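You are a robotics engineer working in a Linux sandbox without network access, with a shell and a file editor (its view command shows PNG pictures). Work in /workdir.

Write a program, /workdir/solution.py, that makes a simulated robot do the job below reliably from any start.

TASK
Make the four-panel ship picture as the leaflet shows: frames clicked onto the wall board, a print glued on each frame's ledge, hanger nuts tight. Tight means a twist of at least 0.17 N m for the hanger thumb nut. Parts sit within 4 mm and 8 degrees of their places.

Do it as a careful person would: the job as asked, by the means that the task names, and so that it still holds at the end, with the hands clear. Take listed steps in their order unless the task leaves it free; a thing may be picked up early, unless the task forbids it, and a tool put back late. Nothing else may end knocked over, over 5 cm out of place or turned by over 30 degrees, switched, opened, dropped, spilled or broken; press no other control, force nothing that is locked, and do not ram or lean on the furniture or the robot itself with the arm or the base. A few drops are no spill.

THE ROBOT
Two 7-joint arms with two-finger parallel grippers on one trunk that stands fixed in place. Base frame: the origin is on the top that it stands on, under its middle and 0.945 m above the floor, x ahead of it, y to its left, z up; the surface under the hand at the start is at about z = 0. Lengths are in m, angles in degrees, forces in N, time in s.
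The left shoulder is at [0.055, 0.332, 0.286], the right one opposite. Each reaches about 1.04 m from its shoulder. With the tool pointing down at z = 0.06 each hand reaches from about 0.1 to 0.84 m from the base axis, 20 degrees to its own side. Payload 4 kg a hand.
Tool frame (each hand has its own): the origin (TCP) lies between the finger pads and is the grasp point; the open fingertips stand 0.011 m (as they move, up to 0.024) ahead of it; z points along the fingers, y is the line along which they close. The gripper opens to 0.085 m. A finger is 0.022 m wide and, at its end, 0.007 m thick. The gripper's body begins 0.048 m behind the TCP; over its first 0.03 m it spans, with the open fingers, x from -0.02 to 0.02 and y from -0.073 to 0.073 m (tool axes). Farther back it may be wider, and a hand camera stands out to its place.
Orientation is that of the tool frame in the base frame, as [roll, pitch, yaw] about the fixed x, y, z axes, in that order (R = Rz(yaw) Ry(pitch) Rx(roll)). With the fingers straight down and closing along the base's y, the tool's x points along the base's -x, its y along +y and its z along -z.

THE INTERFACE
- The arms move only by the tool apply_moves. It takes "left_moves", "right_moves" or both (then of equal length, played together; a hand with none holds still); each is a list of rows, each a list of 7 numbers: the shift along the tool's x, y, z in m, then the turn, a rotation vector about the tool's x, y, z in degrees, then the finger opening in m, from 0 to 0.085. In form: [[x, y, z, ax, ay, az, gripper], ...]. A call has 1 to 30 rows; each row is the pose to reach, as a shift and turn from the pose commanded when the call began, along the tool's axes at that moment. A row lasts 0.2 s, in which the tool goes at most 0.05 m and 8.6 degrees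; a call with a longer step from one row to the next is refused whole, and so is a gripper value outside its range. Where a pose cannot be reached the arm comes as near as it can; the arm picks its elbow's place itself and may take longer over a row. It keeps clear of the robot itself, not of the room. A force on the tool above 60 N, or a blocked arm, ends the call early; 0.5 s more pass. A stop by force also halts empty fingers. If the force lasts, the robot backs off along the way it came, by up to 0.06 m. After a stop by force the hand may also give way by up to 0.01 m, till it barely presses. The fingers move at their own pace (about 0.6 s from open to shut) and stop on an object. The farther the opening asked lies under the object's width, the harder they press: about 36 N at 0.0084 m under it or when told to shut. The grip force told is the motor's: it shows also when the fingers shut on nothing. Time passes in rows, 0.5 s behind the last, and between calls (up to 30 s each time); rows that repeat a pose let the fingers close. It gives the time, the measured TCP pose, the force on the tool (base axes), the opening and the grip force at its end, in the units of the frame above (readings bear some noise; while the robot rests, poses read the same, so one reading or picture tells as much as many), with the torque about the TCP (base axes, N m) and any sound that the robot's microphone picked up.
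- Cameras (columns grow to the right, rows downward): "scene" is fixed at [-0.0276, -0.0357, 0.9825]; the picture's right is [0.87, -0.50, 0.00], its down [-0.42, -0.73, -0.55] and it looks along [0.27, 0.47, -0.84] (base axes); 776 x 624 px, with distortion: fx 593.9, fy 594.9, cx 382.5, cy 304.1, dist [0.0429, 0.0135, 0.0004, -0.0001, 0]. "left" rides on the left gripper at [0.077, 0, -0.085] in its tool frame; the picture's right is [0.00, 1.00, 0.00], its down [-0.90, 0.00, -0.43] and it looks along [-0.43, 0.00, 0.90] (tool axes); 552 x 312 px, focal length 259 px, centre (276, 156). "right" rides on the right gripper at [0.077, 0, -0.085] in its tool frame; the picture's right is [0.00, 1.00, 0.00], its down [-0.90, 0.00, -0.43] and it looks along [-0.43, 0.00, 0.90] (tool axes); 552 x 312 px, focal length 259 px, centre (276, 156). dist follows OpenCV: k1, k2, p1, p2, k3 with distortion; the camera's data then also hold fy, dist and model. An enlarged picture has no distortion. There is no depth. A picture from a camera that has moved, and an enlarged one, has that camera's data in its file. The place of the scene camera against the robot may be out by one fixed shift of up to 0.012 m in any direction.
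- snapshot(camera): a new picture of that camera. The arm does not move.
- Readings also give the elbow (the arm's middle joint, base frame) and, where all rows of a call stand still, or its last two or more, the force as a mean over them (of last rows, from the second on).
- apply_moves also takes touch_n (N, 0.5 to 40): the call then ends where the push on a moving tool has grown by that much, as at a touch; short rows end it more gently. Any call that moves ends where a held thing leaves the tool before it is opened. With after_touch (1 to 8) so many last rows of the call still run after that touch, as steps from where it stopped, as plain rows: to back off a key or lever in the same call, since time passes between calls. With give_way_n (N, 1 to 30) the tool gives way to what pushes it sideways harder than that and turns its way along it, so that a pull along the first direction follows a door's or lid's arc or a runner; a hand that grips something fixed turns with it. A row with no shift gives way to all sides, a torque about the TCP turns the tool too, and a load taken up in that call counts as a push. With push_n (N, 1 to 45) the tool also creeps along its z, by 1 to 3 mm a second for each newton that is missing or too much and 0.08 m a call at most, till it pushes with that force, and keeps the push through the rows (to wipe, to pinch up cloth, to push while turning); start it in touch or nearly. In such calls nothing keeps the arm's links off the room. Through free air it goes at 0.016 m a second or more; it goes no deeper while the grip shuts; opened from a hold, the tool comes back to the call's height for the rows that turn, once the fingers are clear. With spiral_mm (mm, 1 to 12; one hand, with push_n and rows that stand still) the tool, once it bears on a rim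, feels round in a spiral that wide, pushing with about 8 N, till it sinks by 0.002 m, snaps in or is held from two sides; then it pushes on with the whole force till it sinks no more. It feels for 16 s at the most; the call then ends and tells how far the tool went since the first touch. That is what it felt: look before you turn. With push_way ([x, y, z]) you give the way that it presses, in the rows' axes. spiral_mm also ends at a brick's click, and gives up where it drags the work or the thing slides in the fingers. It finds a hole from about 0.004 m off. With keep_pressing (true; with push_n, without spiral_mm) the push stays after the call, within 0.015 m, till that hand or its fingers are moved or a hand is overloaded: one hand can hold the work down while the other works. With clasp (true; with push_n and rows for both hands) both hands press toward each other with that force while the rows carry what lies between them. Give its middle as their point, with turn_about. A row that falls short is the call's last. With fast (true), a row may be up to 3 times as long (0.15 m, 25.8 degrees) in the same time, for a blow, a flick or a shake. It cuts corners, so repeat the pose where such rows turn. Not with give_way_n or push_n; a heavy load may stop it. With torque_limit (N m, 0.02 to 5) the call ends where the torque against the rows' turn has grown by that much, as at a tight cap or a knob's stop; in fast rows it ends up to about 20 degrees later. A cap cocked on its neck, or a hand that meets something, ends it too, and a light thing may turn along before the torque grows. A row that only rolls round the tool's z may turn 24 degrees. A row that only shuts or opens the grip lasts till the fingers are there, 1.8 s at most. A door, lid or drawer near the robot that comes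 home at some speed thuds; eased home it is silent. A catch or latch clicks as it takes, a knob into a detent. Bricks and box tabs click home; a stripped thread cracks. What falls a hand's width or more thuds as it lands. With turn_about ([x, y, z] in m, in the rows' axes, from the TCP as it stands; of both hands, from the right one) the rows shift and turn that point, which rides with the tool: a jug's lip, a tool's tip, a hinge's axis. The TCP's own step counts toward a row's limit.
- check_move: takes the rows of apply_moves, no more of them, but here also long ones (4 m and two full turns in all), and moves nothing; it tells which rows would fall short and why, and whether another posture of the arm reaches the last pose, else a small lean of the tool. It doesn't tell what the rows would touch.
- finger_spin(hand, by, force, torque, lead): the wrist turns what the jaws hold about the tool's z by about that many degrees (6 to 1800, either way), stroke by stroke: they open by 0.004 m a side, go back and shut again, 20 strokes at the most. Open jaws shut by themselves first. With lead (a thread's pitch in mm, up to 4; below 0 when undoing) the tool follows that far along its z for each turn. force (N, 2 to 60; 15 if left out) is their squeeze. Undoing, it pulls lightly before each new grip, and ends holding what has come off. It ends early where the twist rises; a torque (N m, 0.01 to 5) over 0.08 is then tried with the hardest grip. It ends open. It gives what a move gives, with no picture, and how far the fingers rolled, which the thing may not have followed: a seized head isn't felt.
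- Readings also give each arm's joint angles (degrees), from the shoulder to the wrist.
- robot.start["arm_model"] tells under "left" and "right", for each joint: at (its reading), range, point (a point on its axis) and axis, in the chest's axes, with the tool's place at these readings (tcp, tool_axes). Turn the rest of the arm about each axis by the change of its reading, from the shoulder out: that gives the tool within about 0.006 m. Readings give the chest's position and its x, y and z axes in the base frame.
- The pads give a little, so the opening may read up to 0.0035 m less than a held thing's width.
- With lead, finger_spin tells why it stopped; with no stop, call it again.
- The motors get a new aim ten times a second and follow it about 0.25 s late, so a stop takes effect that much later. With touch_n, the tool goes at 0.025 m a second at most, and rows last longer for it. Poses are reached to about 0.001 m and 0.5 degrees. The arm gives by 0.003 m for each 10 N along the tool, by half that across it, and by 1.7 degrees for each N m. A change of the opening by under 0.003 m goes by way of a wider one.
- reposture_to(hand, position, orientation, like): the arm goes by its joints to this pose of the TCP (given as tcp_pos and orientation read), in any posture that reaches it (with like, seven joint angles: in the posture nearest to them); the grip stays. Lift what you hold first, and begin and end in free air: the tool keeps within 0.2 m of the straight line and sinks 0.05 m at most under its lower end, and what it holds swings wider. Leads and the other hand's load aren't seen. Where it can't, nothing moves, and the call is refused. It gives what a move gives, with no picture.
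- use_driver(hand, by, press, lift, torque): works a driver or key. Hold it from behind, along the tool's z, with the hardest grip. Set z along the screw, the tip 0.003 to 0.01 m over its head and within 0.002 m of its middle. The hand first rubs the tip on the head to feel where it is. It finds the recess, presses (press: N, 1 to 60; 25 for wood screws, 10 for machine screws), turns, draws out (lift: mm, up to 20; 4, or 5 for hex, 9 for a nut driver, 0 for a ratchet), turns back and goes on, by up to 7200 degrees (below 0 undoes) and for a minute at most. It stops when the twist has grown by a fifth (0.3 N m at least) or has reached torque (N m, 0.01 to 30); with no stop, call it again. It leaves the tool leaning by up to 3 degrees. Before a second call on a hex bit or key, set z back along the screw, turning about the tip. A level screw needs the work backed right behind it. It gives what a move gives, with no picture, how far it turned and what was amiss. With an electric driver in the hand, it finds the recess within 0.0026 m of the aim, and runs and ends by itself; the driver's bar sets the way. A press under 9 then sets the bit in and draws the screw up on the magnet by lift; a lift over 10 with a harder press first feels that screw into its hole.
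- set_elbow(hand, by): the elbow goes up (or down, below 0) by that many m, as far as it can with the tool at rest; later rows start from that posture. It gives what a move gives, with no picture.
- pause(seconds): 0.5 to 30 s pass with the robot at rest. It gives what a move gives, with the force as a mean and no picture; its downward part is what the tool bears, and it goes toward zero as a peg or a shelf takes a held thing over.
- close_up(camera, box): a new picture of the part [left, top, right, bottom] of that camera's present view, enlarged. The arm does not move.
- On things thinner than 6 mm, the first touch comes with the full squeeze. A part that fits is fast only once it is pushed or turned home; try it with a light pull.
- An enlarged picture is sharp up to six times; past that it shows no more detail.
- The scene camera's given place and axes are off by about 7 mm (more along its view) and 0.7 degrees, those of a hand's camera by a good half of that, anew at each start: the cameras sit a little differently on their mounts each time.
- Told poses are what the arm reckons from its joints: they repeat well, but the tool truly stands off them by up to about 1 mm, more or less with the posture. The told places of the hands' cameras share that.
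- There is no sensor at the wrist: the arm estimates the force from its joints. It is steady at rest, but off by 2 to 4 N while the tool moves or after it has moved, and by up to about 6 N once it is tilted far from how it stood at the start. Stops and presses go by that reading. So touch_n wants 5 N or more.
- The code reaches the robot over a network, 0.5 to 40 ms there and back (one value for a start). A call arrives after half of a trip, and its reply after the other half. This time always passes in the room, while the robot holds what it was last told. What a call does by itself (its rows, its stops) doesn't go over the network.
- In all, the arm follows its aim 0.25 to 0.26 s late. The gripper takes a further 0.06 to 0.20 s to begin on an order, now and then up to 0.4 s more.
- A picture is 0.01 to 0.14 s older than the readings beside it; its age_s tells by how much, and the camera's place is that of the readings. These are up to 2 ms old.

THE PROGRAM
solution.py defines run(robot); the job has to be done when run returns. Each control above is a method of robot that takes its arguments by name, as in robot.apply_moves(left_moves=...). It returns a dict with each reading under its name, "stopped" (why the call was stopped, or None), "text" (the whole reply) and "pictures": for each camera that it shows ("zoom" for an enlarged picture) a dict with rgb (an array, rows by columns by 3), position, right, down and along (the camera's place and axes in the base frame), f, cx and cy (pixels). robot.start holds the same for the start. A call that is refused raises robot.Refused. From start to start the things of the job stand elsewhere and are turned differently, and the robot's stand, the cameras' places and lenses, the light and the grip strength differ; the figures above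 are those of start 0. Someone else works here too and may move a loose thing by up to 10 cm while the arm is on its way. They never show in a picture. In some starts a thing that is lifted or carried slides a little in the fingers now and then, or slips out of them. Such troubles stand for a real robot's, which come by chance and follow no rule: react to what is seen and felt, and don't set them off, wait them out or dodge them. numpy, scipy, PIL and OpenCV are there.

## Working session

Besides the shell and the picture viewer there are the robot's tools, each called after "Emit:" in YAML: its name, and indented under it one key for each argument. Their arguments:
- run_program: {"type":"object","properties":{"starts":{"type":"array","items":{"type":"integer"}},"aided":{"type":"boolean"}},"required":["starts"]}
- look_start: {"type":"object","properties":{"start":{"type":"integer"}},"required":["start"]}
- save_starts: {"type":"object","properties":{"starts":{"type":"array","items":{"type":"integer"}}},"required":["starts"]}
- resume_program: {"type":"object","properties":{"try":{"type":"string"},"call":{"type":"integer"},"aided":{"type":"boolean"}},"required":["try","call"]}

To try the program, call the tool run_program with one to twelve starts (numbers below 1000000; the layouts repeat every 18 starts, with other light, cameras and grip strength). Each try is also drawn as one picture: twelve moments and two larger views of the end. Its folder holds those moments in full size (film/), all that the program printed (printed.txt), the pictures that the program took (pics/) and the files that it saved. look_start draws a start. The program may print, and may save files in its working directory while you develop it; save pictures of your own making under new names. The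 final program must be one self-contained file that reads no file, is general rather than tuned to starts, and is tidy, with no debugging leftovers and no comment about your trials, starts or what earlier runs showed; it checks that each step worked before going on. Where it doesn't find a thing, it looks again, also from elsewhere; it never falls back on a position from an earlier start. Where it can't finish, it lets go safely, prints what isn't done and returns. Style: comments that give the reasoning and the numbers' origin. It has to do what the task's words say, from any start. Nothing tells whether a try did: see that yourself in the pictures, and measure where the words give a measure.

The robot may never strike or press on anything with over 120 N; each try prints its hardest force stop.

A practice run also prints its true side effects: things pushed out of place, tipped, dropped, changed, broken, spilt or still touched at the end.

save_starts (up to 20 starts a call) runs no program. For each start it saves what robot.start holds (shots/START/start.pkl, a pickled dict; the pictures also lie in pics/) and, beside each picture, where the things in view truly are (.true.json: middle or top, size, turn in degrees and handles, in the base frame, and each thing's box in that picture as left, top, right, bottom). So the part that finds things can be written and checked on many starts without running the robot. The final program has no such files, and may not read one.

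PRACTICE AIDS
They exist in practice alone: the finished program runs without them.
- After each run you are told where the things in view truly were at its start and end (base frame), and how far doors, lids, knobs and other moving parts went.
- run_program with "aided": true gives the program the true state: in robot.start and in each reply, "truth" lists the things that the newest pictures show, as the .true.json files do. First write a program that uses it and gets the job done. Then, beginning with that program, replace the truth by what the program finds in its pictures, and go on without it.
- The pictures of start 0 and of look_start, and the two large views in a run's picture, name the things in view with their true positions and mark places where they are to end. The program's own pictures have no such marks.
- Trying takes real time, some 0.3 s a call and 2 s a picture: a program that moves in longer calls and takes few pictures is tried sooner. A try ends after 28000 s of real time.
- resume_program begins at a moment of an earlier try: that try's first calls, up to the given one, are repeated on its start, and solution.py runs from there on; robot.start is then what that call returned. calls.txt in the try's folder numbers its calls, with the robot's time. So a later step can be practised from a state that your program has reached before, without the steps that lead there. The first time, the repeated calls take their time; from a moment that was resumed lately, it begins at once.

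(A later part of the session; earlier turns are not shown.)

View /workdir/v/m.png

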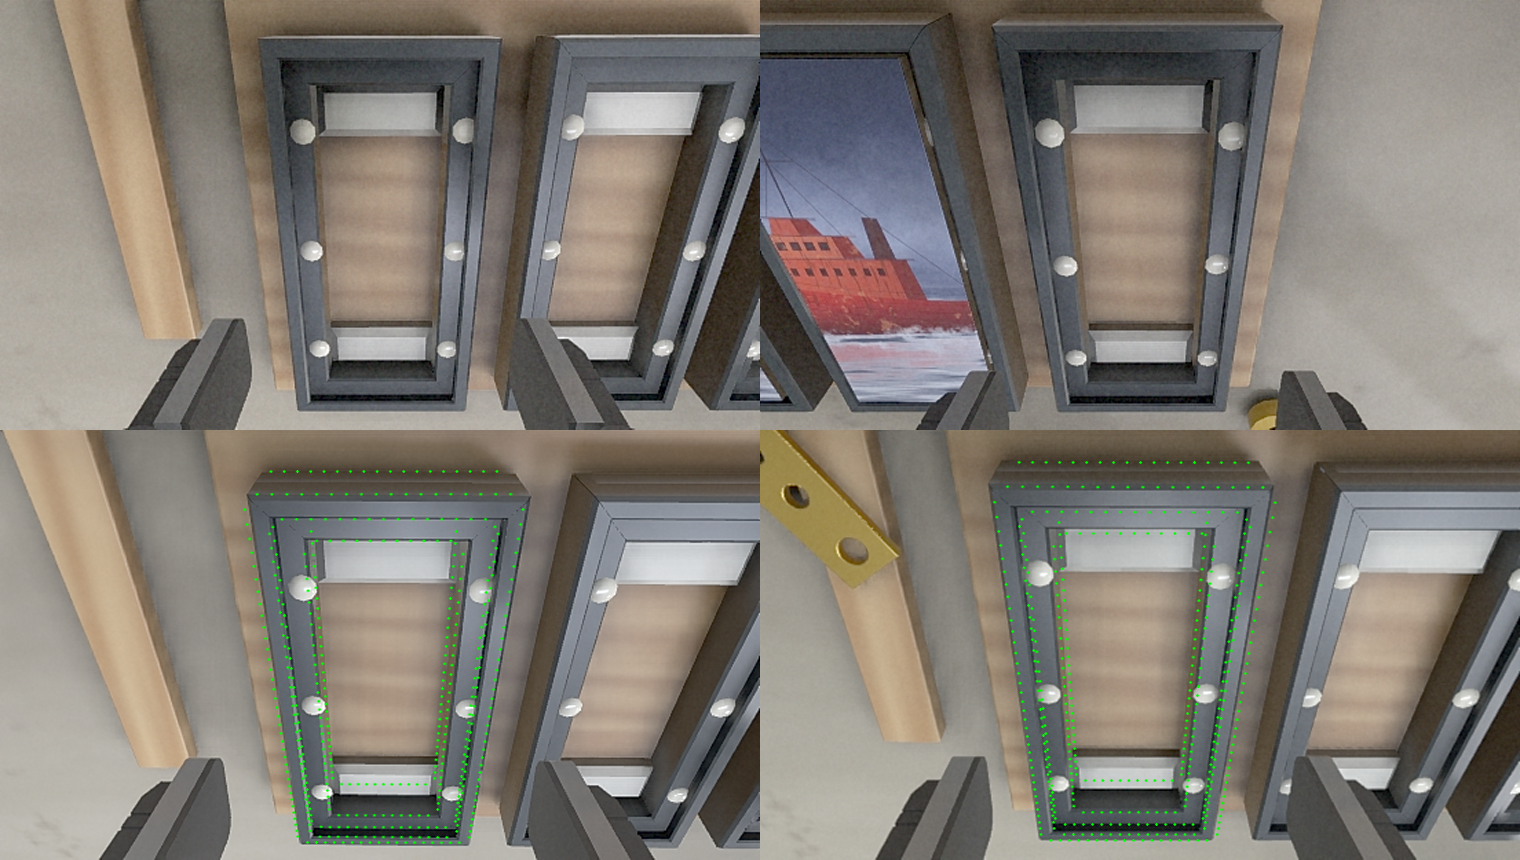

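View /workdir/v/leaflet.png

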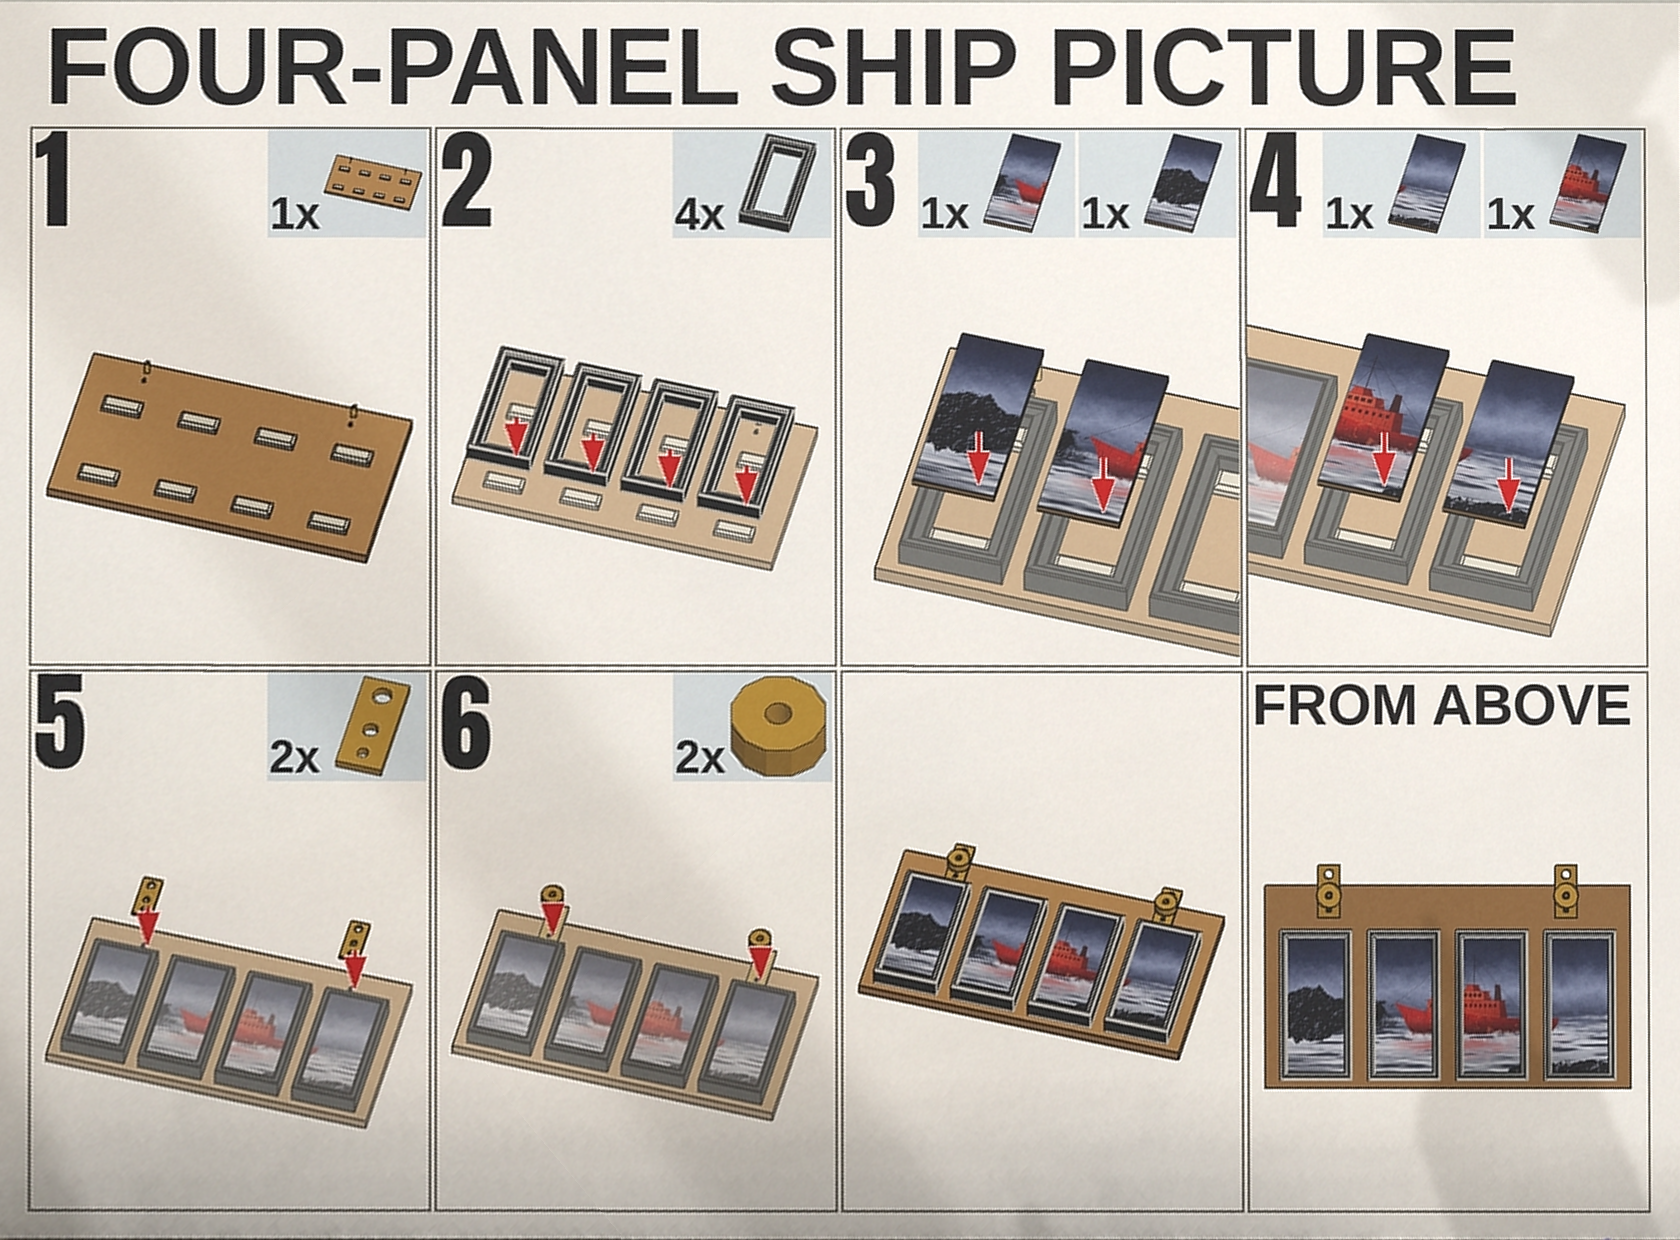

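```bash
cd /workdir; cat src/70_job.py
```

```text
# ---------------------------------------------------------------- the job

TRIES = 8  # for each step
# How a part goes on the board: its y there, the height of its middle and its choice of turns; the height of what
# then lies under the fingers; from how far above the part is pushed home, and how hard; after how many offers the
# hand feels round for the place; how far off the part may look in the end.
Seat = namedtuple("Seat", "y height turns floor clear force patience slack")
SEATS = {
    # The clips give way at about 10 N.
    FRAME: Seat(SLOT_Y, 0.025, (0, 180), 0.014, 0.012, 18, 0, 0),
    # The fingers come down on the frame's rim; from there the print sinks to the ledge.
    PRINT: Seat(SLOT_Y, 0.0338, (0,), 0.036, 0.008, 6, np.inf, 0.008),
    # The middle hole, 4 mm off the hanger's middle, goes over the stud, the small one over the pin.
    # Dragged over the stud's tip, the thin plate may roll in the fingers.
    HANGER: Seat(STUD_Y + 0.004, 0.016, (0,), 0.014, 0.022, 6, 5, 0.0045),
    # The nut slides over the stud's tip till it meets the thread, 6 mm above the hanger.
    NUT: Seat(STUD_Y, 0.031, range(0, 360, 30), 0.018, 0.012, 6, 0, 0.0045),
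}
# Where a part does not go home, it is offered again this far off: its chamfers catch within 1.5 mm.
NUDGES = 0.0014 * np.array([[0, 0], [0, 1], [0, -1], [1, 0], [-1, 0], [0, 0]])
# The bottle is taken by its side, and glue comes out with the nozzle down; a second hand takes it by the foot.
FOOT_GRIP = Grip(0.038, 0.06, 0.0325, shift(z=-0.0505) @ turn("z", (90, -90)), np.zeros(2), True)
SIDE_GRIP = GRIPS[BOTTLE][0]._replace(poses=SIDE[None])
NOZZLE = 0.113  # ahead of the TCP in the foot grip
DABS = list(itertools.product((-0.0265, 0.0265), (-0.045, 0, 0.045)))  # on a frame's long ledges
NUT_TURNS = 6  # the thread's pitch is 1 mm


def on_board(x, y, height):
    """Pose in the board's frame; height counts from the bench."""
    return shift(x, y, height - BOARD.size[2] / 2)


def framed(slots):
    """The board with frames on it: they hide much of it, but their edges serve as well."""
    frames = [(rectangle(0.073, 0.148, x, SLOT_Y), 0.0345, 0.014) for x in slots]
    rims = [(rectangle(0.061, 0.136, x, SLOT_Y)[::-1], 0.036, None) for x in slots]
    return Kind(BOARD.name, BOARD.size, 360, wooden, BOARD.loops + frames, rims, faintest=0.025, blur=0.01)


class Job(Mover):
    def __init__(self, robot):
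        super().__init__(robot)
        self.scene = robot.start["pictures"]["scene"]
        self.board = None
        self.glued = set()
        self.parts = {}  # (kind, x on the board): the part fitted there

    def steps(self):
        """(what, how, ...) in the leaflet's order."""
        steps = [("look the bench over", self.survey)]
        steps += [("click on frame %d" % (i + 1), self.mount, FRAME, x) for i, x in enumerate(SLOTS)]
        steps += [("glue the ledges", self.glue), ("put the glue back", self.put_bottle_back)]
        for name, x in zip(PRINTS, SLOTS):
            steps += [("lay the " + name, self.mount, PRINT, x, name), ("press the " + name, self.press_print, x)]
        steps += [("put on hanger %d" % (i + 1), self.mount, HANGER, x) for i, x in enumerate(STUDS)]
        for i, x in enumerate(STUDS):
            steps += [("put on nut %d" % (i + 1), self.mount, NUT, x), ("tighten nut %d" % (i + 1), self.tighten, x)]
        return steps + [("leave the glue in its place", self.put_bottle_back)]

    def attempt(self, what, how, *args):
        crowded = False
        for tried in range(TRIES):
            try:
                if tried:
                    self.recover()
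                if crowded:
                    self.move_bottle_away()
                how(*args)
                return True
            except Exception as trouble:  # also a refused call, or a fit that finds nothing to work on
                print("%s: %s" % (what, trouble))
                crowded = isinstance(trouble, OutOfReach) and not crowded
        return False

    def recover(self):
        """Empties both hands and takes them up from the work."""
        for arm in self.arms:
            arm.line(rest=3)
            if arm.held is not None and arm.opening < arm.order + 0.002:  # the fingers have shut on nothing
                thing, arm.held = arm.held, None
                thing.pose, thing.doubtful = arm.pose @ thing.pose, True
                thing.pose = flat(*thing.pose[:2, 3], thing.size[2] / 2, yaw_of(thing.pose))
                self.room.things.append(thing)
            if arm.held is None and arm.squeeze > 3:
                arm.grip(min(arm.opening + 0.01, OPEN))
            if arm.held is None and arm.pose[2, 3] < 0.09:
                arm.back_off()
        for arm in self.arms:
            if arm.held is not None and arm.held.kind is BOTTLE:
                self.stand_bottle(arm)
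            elif arm.held is not None:
                self.put_aside(arm)

    def survey(self):
        self.scout.survey(self.scene)
        self.board = next(thing for thing in self.room.things if thing.kind is BOARD)

    # ------------------------------------------------------------ putting parts on the board

    def see_board(self):
        """Measures the board anew, with an empty hand: each click and each turn shifts it a little."""
        board = self.board
        arm, _ = self.scout.look(board.pose[:3, 3], 0.36)
        view = arm.picture(board.kind, board.pose)
        over = self.room.over(board, board.pose)
        _, pose, share, _ = best_of(view.locate(board, board.pose, reach, SLIDING, over) for reach in (0.003, 0.008))
        if share > CLEAR and board not in self.scout.lost:
            board.pose = pose
        elif not self.scout.seek(board):
            raise Trouble("the wall board is not to be seen")
        for part, place in self.fitted.items():
            part.pose = board.pose @ place

    def board_from(self, arm):
        """The board's pose as it shows from close by, which shares the arm's error.

        The hand's load hides much, so what is known of the board's place counts a good deal.
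        """
        board = self.board
        _, pose, share, _ = arm.picture().locate(board, board.pose, 0.001, SLIDING / 10, self.room.over(board, board.pose))
        return pose if share > CLEAR else board.pose

    def board_by_mark(self, arm, kind, x):
        """The board's pose going by the very thing that a part is to go on, at x along it.

        That thing has its own play. The hand is still empty, and stands where it will bring the part: there
        camera and arm err alike for both.
        """
        stud = Thing(STUD, self.board.pose @ on_board(x, STUD_Y, BOARD.size[2] + STUD.size[2] / 2))
        mark = {FRAME: self.board, PRINT: self.parts.get((FRAME, x)), HANGER: stud, NUT: self.parts.get((HANGER, x))}[kind]
        view = arm.picture(mark.kind, mark.pose)
        _, pose, share, _ = view.locate(mark, mark.pose, 0.005, SLIDING, self.room.over(mark, mark.pose))
        return pose @ inverse(mark.pose) @ self.board.pose if share > 0.45 else self.board.pose

    def see_load(self, arm):
        """Measures how the held part sits. Its height and lean are only believed if it has clearly slid."""
        arm.check_load()
        part = arm.held
        view = arm.picture(part.kind, arm.pose @ part.pose)
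        view.load, guess = [], view.tool @ part.pose
        pads = part.pose[[0, 2, 1], :3]  # it slides in the plane of the pads
        near = view.locate(part, guess, 0.003, plane=pads)
        far = view.locate(part, guess, min(0.015, part.kind.radius / 3), plane=pads)
        far = view.locate(part, far.pose, 0.003, plane=pads)
        matches, pose, share, _ = near if near.merit > 0.88 * far.merit else far
        if share < SURE:
            raise Trouble("the %s does not show in the fingers" % part.name)
        change = inverse(guess) @ pose
        lean, sunk = rotvec_of(change) @ pads[2], change[2, 3]
        lean *= abs(np.radians(lean)) * part.kind.radius > 0.0025
        sunk *= abs(sunk) * part.kind.radius > 0.1 * 0.00125  # 0.1 from the camera, its outline then seems 1.25 mm off
        pose = guess @ nudge(np.r_[change[:2, 3], sunk, lean * pads[2]])
        part.pose = inverse(view.tool) @ adjust(matches, pose, SLIDING)

    def offer(self, part, places):
        """Brings a part to one of its places on the board and pushes it down there; gives the arm."""
        seat = SEATS[part.kind]
        plan = self.make_ready(part, self.board.pose @ places)
        costs, joints = self.landings(plan.arm, part, plan.grip, plan.pose, self.board.pose @ places)
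        arm, place, hover = plan.arm, places[costs.argmin()], joints[costs.argmin()]
        arm.other.park()
        arm.grip(plan.grip.wide)
        arm.travel(hover)
        board = self.board_by_mark(arm, part.kind, place[0, 3])
        self.pick(part, plan).travel(hover)

        def home():
            """A frame is heard to click. Any other part that is caught stands 4 mm high or more."""
            arm.check_load()
            return "snap" in arm.text if part.kind is FRAME else arm.pose[2, 3] - tool[2, 3] < 0.0028

        for offers, nudge_by in enumerate(NUDGES):
            self.see_load(arm)
            tool = shift(*nudge_by) @ board @ place @ inverse(part.pose)
            tool[2, 3] += max(seat.floor - fingertips(tool, arm.hold.width)[:, 2].min(), 0)
            arm.creep(shift(z=seat.clear) @ tool)
            arm.check_load()
            arm.true_up(shift(z=seat.clear) @ tool)
            arm.creep(shift(z=-seat.clear - 0.006) @ arm.aim, seat.force, GENTLE)
            if not home() and part.kind is not PRINT:  # straight at first: what has caught would drag the board round
                arm.press(seat.force + 2, rest=5)
            if not home() and offers >= seat.patience:
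                arm.press(seat.force + 2, rest=5, spiral_mm=3)
            if home():
                return arm
            arm.line(LIFT @ tool)
        raise Trouble("the %s does not go home" % part.name)

    def sits(self, part, place):
        """Whether the part was seen in that place. It may be lower, as a nut is once it has been turned."""
        miss = inverse(self.board.pose @ place) @ part.pose
        return (norm([*miss[:2, 3], max(miss[2, 3], 0)]) < SEATS[part.kind].slack and tilt_of(miss) < 10
                and (part.kind is NUT or abs(yaw_of(miss)) < 8))

    def count_in(self, part, place):
        self.fitted[part], self.parts[part.kind, place[0, 3]] = place, part
        part.pose = self.board.pose @ place
        if part.kind is FRAME:
            part.kind = MOUNTED_FRAME
            self.board.kind = framed([x for kind, x in self.parts if kind is FRAME])

    def mount(self, kind, x, name=None):
        """Puts a part on the board, at x along it, and looks whether it stays there when it is let go."""
        if (kind, x) in self.parts:
            return
        places = on_board(x, SEATS[kind].y, SEATS[kind].height) @ turn("z", SEATS[kind].turns)
        self.see_board()
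        part = self.choose(kind, self.board.pose @ places[0], name)
        if part.kind is PRINT_BACK or kind is NUT and tilt_of(part.pose) > 55:
            self.tip_over(part)
            raise Trouble("the %s had to be turned over" % part.name)
        if not self.sits(part, places[0]):
            arm = self.offer(part, places)
            self.release(arm, arm.hold.width + 0.005)  # between two frames there is no room for more
            if kind is FRAME:  # its click has told that it sits
                self.count_in(part, places[0])
                arm.back_off()
                return
            arm.back_off()
            part.pose = self.board.pose @ places[0]
            if not (self.scout.inspect(part) and self.sits(part, places[0])):
                part.doubtful = True
                raise Trouble("the %s does not sit in its place" % part.name)
        self.count_in(part, places[0])

    def tip_over(self, part):
        """Stands a part that lies wrongly aslant on its end, so that it falls the right way.

        That rights a print that lay on its face, and a nut that was on edge. An upturned nut first gets on edge.
        """
        kind, side, turns = (NUT, np.eye(4), range(0, 360, 30)) if part.kind is NUT else (PRINT, DOWN, (0, 180))
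        lean, falls_to = (65, 0) if kind is PRINT else (25, 0) if tilt_of(part.pose) < 135 else (100, 90)
        places = np.concatenate([spot @ turn("z", each) for spot in self.spots(part, part.pose)[:2] for each in turns])
        end = shift(0, *-part.size[1:] / 2)
        leaning, fallen = (np.concatenate([places @ end @ turn("x", angle) @ inverse(end) @ turn("z", each) for each in turns])
                           for angle in (lean, falls_to))
        chosen = self.set_down(self.pick(part, self.plan(part, part.pose, leaning @ side, False)), leaning @ side)
        part.kind, part.pose, part.doubtful = kind, fallen[chosen], True

    def feel(self, part, opening, y=0.0):
        """Sets the fingertips on a part's top, at y along it. Gives the arm, and by how much the top is too high."""
        grip = pinch(part.kind, (opening,) * 3, part.size[2], range(0, 360, 30), (y,), 48)
        tools, plans = part.pose @ grip.poses, []
        for arm in self.arms:
            costs, joints = arm.postures(np.stack([LIFT @ tools, tools], 1), opening,
                                         skip=[self.board, *self.fitted, arm.other])
            costs += grip.costs + arm.other.cost_of_parking
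            plans.append(Plan(costs.min(), arm, grip, tools[costs.argmin()], joints[costs.argmin()]))
        cost, arm, _, tool, joints = min(plans, key=lambda plan: plan.cost)
        if not np.isfinite(cost):
            raise OutOfReach("the %s is out of reach" % part.name)
        arm.other.park()
        arm.travel(joints)
        arm.line(shift(z=0.012) @ tool, opening)
        arm.creep(shift(z=-0.006) @ tool, 6, GENTLE)
        return arm, arm.pose[2, 3] - tool[2, 3]

    def height(self, part, opening, y=0.0):
        arm, high = self.feel(part, opening, y)
        arm.lift()
        return high

    def press_print(self, x):
        """Presses both ends of a print onto its glue. An end that is caught on the rim feels 3 to 5 mm high."""
        part, ends = self.parts[PRINT, x], np.array([-0.038, 0.038])
        for tried in range(4):
            highs = [self.height(part, 0.036, y) for y in ends]
            if max(highs) < 0.002:
                break
            move = self.misfit(part, self.parts[FRAME, x])
            if tried < 3:
                self.ease_in(part, move, np.sign(ends[np.argmax(highs)]))
            elif max(highs) > 0.0035 or gap(move @ part.pose, part.pose) > 0.003:  # else it is within the task's 4 mm
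                raise Trouble("the %s lies %.1f mm high" % (part.name, 1000 * max(highs)))
        for y in ends[::-1]:
            arm, _ = self.feel(part, 0.036, y)
            arm.press(10, rest=5)
            arm.lift()

    def misfit(self, part, frame):
        """The level move that takes a print to the middle of its frame; sight has that to 2 mm."""
        self.see_board()
        seat = part.pose
        arm, _ = self.scout.look(seat[:3, 3], 0.2)
        view = arm.picture(frame.kind, frame.pose)
        lies = view.locate(part, seat, 0.005).pose
        middle = view.locate(frame, frame.pose, 0.003, SLIDING, [Thing(PRINT, lies @ shift(z=0.002))]).pose
        yaw = yaw_of(seat) + wrap(yaw_of(middle) - yaw_of(seat), 180)
        return flat(*middle[:2, 3], 0, yaw) @ inverse(flat(*lies[:2, 3], 0, yaw_of(lies)))

    def ease_in(self, part, move, end):
        """Draws a print by its raised end to the middle of its frame, then to and fro till it drops in.

        It has 1.5 mm of room all round, and the arm swallows about 2 mm of each stroke.
        """
        arm, _ = self.feel(part, 0.036, end * 0.055)
        arm.press(8, rest=3)
        centred = move @ arm.aim
        for along in (-end * part.pose[:3, 1], part.pose[:3, 0]):
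            for stroke in (0.004, -0.004, 0):
                arm.press(8, shift(0, 0, arm.aim[2, 3] - centred[2, 3]) @ shift(*stroke * along) @ centred)
        arm.lift()

    def turning_plan(self, nut):
        """How the nut is best turned, in strokes as long as wrist and room allow; and their length."""
        grip, plans = NUT_GRIP, []
        for arm, stroke in itertools.product(self.arms, (150, 120, 90, 60)):
            tools = nut.pose @ turn("z", np.arange(0, -stroke - 1, -15)) @ grip.poses[:, None]
            costs, joints = arm.postures(np.concatenate([LIFT @ tools[:, :1], tools], 1), grip.wide,
                                         skip=[self.board, *self.fitted, arm.other])
            costs += grip.costs + arm.other.cost_of_parking + 2000 / stroke
            plans.append((Plan(costs.min(), arm, grip, grip.poses[costs.argmin()], joints[costs.argmin()]), stroke))
        return min(plans, key=lambda plan: plan[0].cost)

    def tighten(self, x):
        """Runs the nut down, then turns on with the hardest grip till the pads slip on it.

        The arm's reading of the twist errs by more than the 0.17 N m that is asked for, but slipping can be
        felt: the nut's corners then force the fingers open by up to 1.8 mm. That takes 0.3 N m or more.
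        """
        self.mount(NUT, x)
        self.see_board()
        nut = self.parts[NUT, x]
        seat = nut.pose
        if not (self.scout.inspect(nut) and self.sits(nut, self.fitted[nut])):
            nut.doubtful = True
            del self.parts[NUT, x], self.fitted[nut]
            raise Trouble("the nut is not on its stud")
        nut.pose = flat(*nut.pose[:2, 3], 0.018 + NUT.size[2] / 2, yaw_of(seat))  # where it ends, on the hanger
        (cost, arm, grip, pose, joints), stroke = self.turning_plan(nut)
        if not np.isfinite(cost):
            raise OutOfReach("no hand can turn the nut")
        arm.other.park()
        arm.grip(grip.wide)
        arm.travel(joints)
        if arm.creep(nut.pose @ pose) > 0.002:
            raise Trouble("the fingers met something by the nut")

        def sweep(angles):
            """Clockwise about the stud, and down with its pitch. Gives the fingers' opening at the end."""
            if arm.through([nut.pose @ flat(0, 0, -angle / 360000, -angle) @ pose for angle in angles]):
                raise Trouble("the hand was stopped by the nut")
            return arm.opening

        angles, slipped = np.linspace(0, stroke, stroke // 8 + 2), False
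        for turned in np.arange(0, NUT_TURNS + 3, stroke / 360):
            nearly_down = turned + stroke / 360 > NUT_TURNS - 0.3
            arm.grip(grip.shut if nearly_down else grip.width - 0.006)
            if not arm.holds(grip):
                raise Trouble("the nut is not between the fingers")
            least = arm.opening
            for steps in angles[1:, None] if nearly_down else [angles[1:]]:
                least = min(least, sweep(steps))
                slipped = nearly_down and arm.opening > least + 0.0007  # two steps of the reading
                if slipped:
                    break
            arm.grip(grip.wide)
            if slipped:
                break
            sweep(angles[-2::-1])
        else:
            raise Trouble("the nut does not get tight")
        arm.lift()
        high = self.height(nut, 0.01)
        if high > 0.002:
            raise Trouble("the nut is stuck %.1f mm over the hanger" % (1000 * high))

    # ------------------------------------------------------------ gluing

    def hand_over(self, giver, grip):
        """The other hand takes the bottle in that grip, in free air between the arms; the nozzle points sideways."""
        bottle, taker, far = giver.held, giver.other, shift(z=-0.13)
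        outward = np.sign((taker if grip is SIDE_GRIP else giver).chain.foot[1])
        meetings = np.array([shift(x, y, z) @ turn("z", outward * bearing) @ turn("y", dip) @ turn("z", roll)
                             for x, y, z, bearing, dip, roll in itertools.product(
                                 (0.3, 0.38), (-0.05, 0.05), (0.25, 0.35), (60, 90, 120), (90, 115), (140, 180, 220))])
        tools = meetings @ inverse(bottle.pose)
        costs, giving = giver.postures(np.stack([tools, tools @ far], 1), grip.wide, skip=[taker])
        plans = []
        for pose in grip.poses:
            tools = meetings @ pose
            more, taking = taker.postures(np.stack([tools @ far, tools], 1), grip.wide, skip=[giver])
            best = (costs + more).argmin()
            plans.append((costs[best] + more[best], pose, giving[best], taking[best]))
        cost, pose, giving, taking = min(plans, key=lambda plan: plan[0])
        if not np.isfinite(cost):
            raise Trouble("the hands find no place to meet")
        giver.travel(giving)
        taker.grip(grip.wide)
        taker.travel(taking)
        taker.line(giver.pose @ bottle.pose @ pose @ shift(z=-0.05))
        if taker.creep(giver.pose @ bottle.pose @ pose, 8) < 0.003:
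            taker.grip(grip.shut)
        if not taker.holds(grip):
            taker.grip(grip.wide)
            taker.line(taker.aim @ far)
            taker.park()
            raise Trouble("the %s hand did not get the bottle" % taker.side)
        if taker.squeeze < 18:  # grips differ in strength; in a weak one each slanting touch turns the bottle
            taker.grip(max(taker.opening - (taker.opening - grip.shut) * 22 / taker.squeeze, 0))
        taker.held, taker.hold, bottle.pose, giver.held = bottle, grip, inverse(pose), None
        giver.grip(giver.hold.wide)
        giver.line(giver.aim @ far)
        giver.park()

    def nozzle_plan(self, arm, x):
        """How the arm best holds the nozzle to a frame's ledges: pose is that of the tool at the frame's middle.

        The fingers centre the bottle along the line that they close along, so that should cross the ledge.
        """
        choices = list(itertools.product(range(0, 360, 45), (0, 15, -15, 30, -30)))
        poses = np.array([turn("z", b) @ turn("y", tilt) @ shift(z=NOZZLE) @ DOWN for b, tilt in choices])
        points = [on_board(x, SLOT_Y, 0.09)] + [on_board(x + u, SLOT_Y + v, 0.031) for u, v in DABS]
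        costs, joints = arm.postures(self.board.pose @ points @ poses[:, None], FOOT_GRIP.width, skip=[arm.other])
        costs += [10 * abs(np.cos(np.radians(b))) + 2 * TILT_COST * tilt ** 2 for b, tilt in choices]
        return Plan(costs.min(), arm, FOOT_GRIP, poses[costs.argmin()], joints[costs.argmin()])

    def glue(self):
        bottle = self.standing_bottle()
        self.see_board()
        plans = [self.plan(bottle, bottle.pose, [bottle.pose], arms=[arm.other]) for arm in self.arms]
        costs = [plan.cost + sum(self.nozzle_plan(arm, x).cost for x in SLOTS) for arm, plan in zip(self.arms, plans)]
        if not np.isfinite(min(costs)):
            raise Trouble("the glue cannot be brought to the frames")
        arm, plan = self.arms[np.argmin(costs)], plans[np.argmin(costs)]
        bottle.pose = bottle.pose @ plan.pose @ inverse(SIDE)  # it is round: count its turn from the grip
        self.hand_over(self.pick(bottle, plan._replace(pose=SIDE)), FOOT_GRIP)
        for x in SLOTS:
            if x not in self.glued:
                self.dab(arm, x)
                self.glued.add(x)

    def dab(self, arm, x):
        """The nozzle leaves a dab wherever it touches; each touch also tells how far it stands out."""
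        plan = self.nozzle_plan(arm, x)
        arm.travel(plan.joints)
        board = self.board_from(arm)
        tools = [board @ on_board(x + u, SLOT_Y + v, 0.031) @ plan.pose for u, v in DABS]
        tools.sort(key=lambda tool: -tool[:3, 3] @ tool[:3, 0])  # toward the camera's side first
        out, clear = 0.0, 0.02
        for tool in tools:
            arm.line(tool @ shift(z=-clear - out))
            if not arm.creep(tool @ shift(z=0.009 - out), 5, GENTLE):  # no farther: the board lies 17 mm lower
                raise Trouble("the nozzle missed the ledge")
            out, clear = max((inverse(arm.pose) @ tool)[2, 3], -0.007), 0.012
            arm.line(tool @ shift(z=-clear - out))
        arm.line(LIFT @ (tools[-1] + tools[-2]) / 2)
        frame = board @ on_board(x, SLOT_Y, 0.025)
        if arm.picture(FRAME, frame).dabs(frame) < 2:  # the bottle hides the others
            raise Trouble("no glue shows on the ledge")

    def bottle_places(self, bottle):
        """Where it belongs, in all its turns. Until it is first taken up, that is where it is."""
        home = self.origins.get(BOTTLE, bottle.pose)
        return flat(*home[:2, 3], BOTTLE.size[2] / 2, yaw_of(home)) @ SPINS

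    def stand_bottle(self, arm):
        if arm.hold is FOOT_GRIP:
            self.hand_over(arm, SIDE_GRIP)
            arm = arm.other
        bottle, places = arm.held, self.bottle_places(arm.held)
        as_it_was = np.isfinite(self.landings(arm, bottle, arm.hold, inverse(bottle.pose), places[:1])[0][0])
        self.set_down(arm, places[:1] if as_it_was else places)
        bottle.doubtful = True

    def standing_bottle(self):
        """The bottle. If it has fallen over or is away from its place, it is first stood up there."""
        for _ in range(3):
            bottle = self.choose(BOTTLE, self.board.pose)
            places = self.bottle_places(bottle)
            if tilt_of(bottle.pose) < 15 and gap(bottle.pose, places[0]) < 0.03:
                return bottle
            plan = self.plan(bottle, bottle.pose, places, False)
            if np.isfinite(plan.cost):
                self.stand_bottle(self.pick(bottle, plan))
                continue
            # No grip serves for that as it lies: it is first laid where a print would have room.
            places = np.concatenate(self.spots(Thing(PRINT, bottle.pose), places[0])[:3]) @ shift(z=0.0165)
            places = np.concatenate([places @ turn("x", side) @ spin for side in (90, -90) for spin in SPINS])
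            self.set_down(self.pick(bottle, self.plan(bottle, bottle.pose, places, False)), places)
            bottle.doubtful = True
        raise Trouble("the bottle does not stay in its place")

    def move_bottle_away(self):
        """The bottle alone is tall enough to bar a hand's way. It can wait where it is farthest from the work."""
        bottle = self.choose(BOTTLE, self.board.pose)
        work = [thing for thing in self.room.things if thing.kind in SEATS or thing is self.board]
        places = [bottle.pose] + [spot[0] for spot in self.spots(bottle, bottle.pose)]
        places = [place for place in places if np.isfinite(self.plan(bottle, bottle.pose, place @ SPINS).cost)]
        place = max(places, default=bottle.pose, key=lambda place: min(0.15, *(to_box(place[:3, 3], t.pose, t.size) for t in work)))
        if place is not bottle.pose:
            self.set_down(self.pick(bottle, self.plan(bottle, bottle.pose, place @ SPINS)), place @ SPINS)
            bottle.doubtful = True

    def put_bottle_back(self):
        for arm in self.arms:
            if arm.held is not None:
                self.stand_bottle(arm)
        self.standing_bottle()

    def clear_hands(self):
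        self.recover()
        for arm in self.arms:
            arm.park()


def run(robot):
    job = Job(robot)
    steps = job.steps()
    while steps and job.attempt(*steps[0]):
        steps.pop(0)
    job.attempt("clear the hands", job.clear_hands)
    print("Not done: " + "; ".join(step[0] for step in steps) if steps else "The ship picture is finished.")
```

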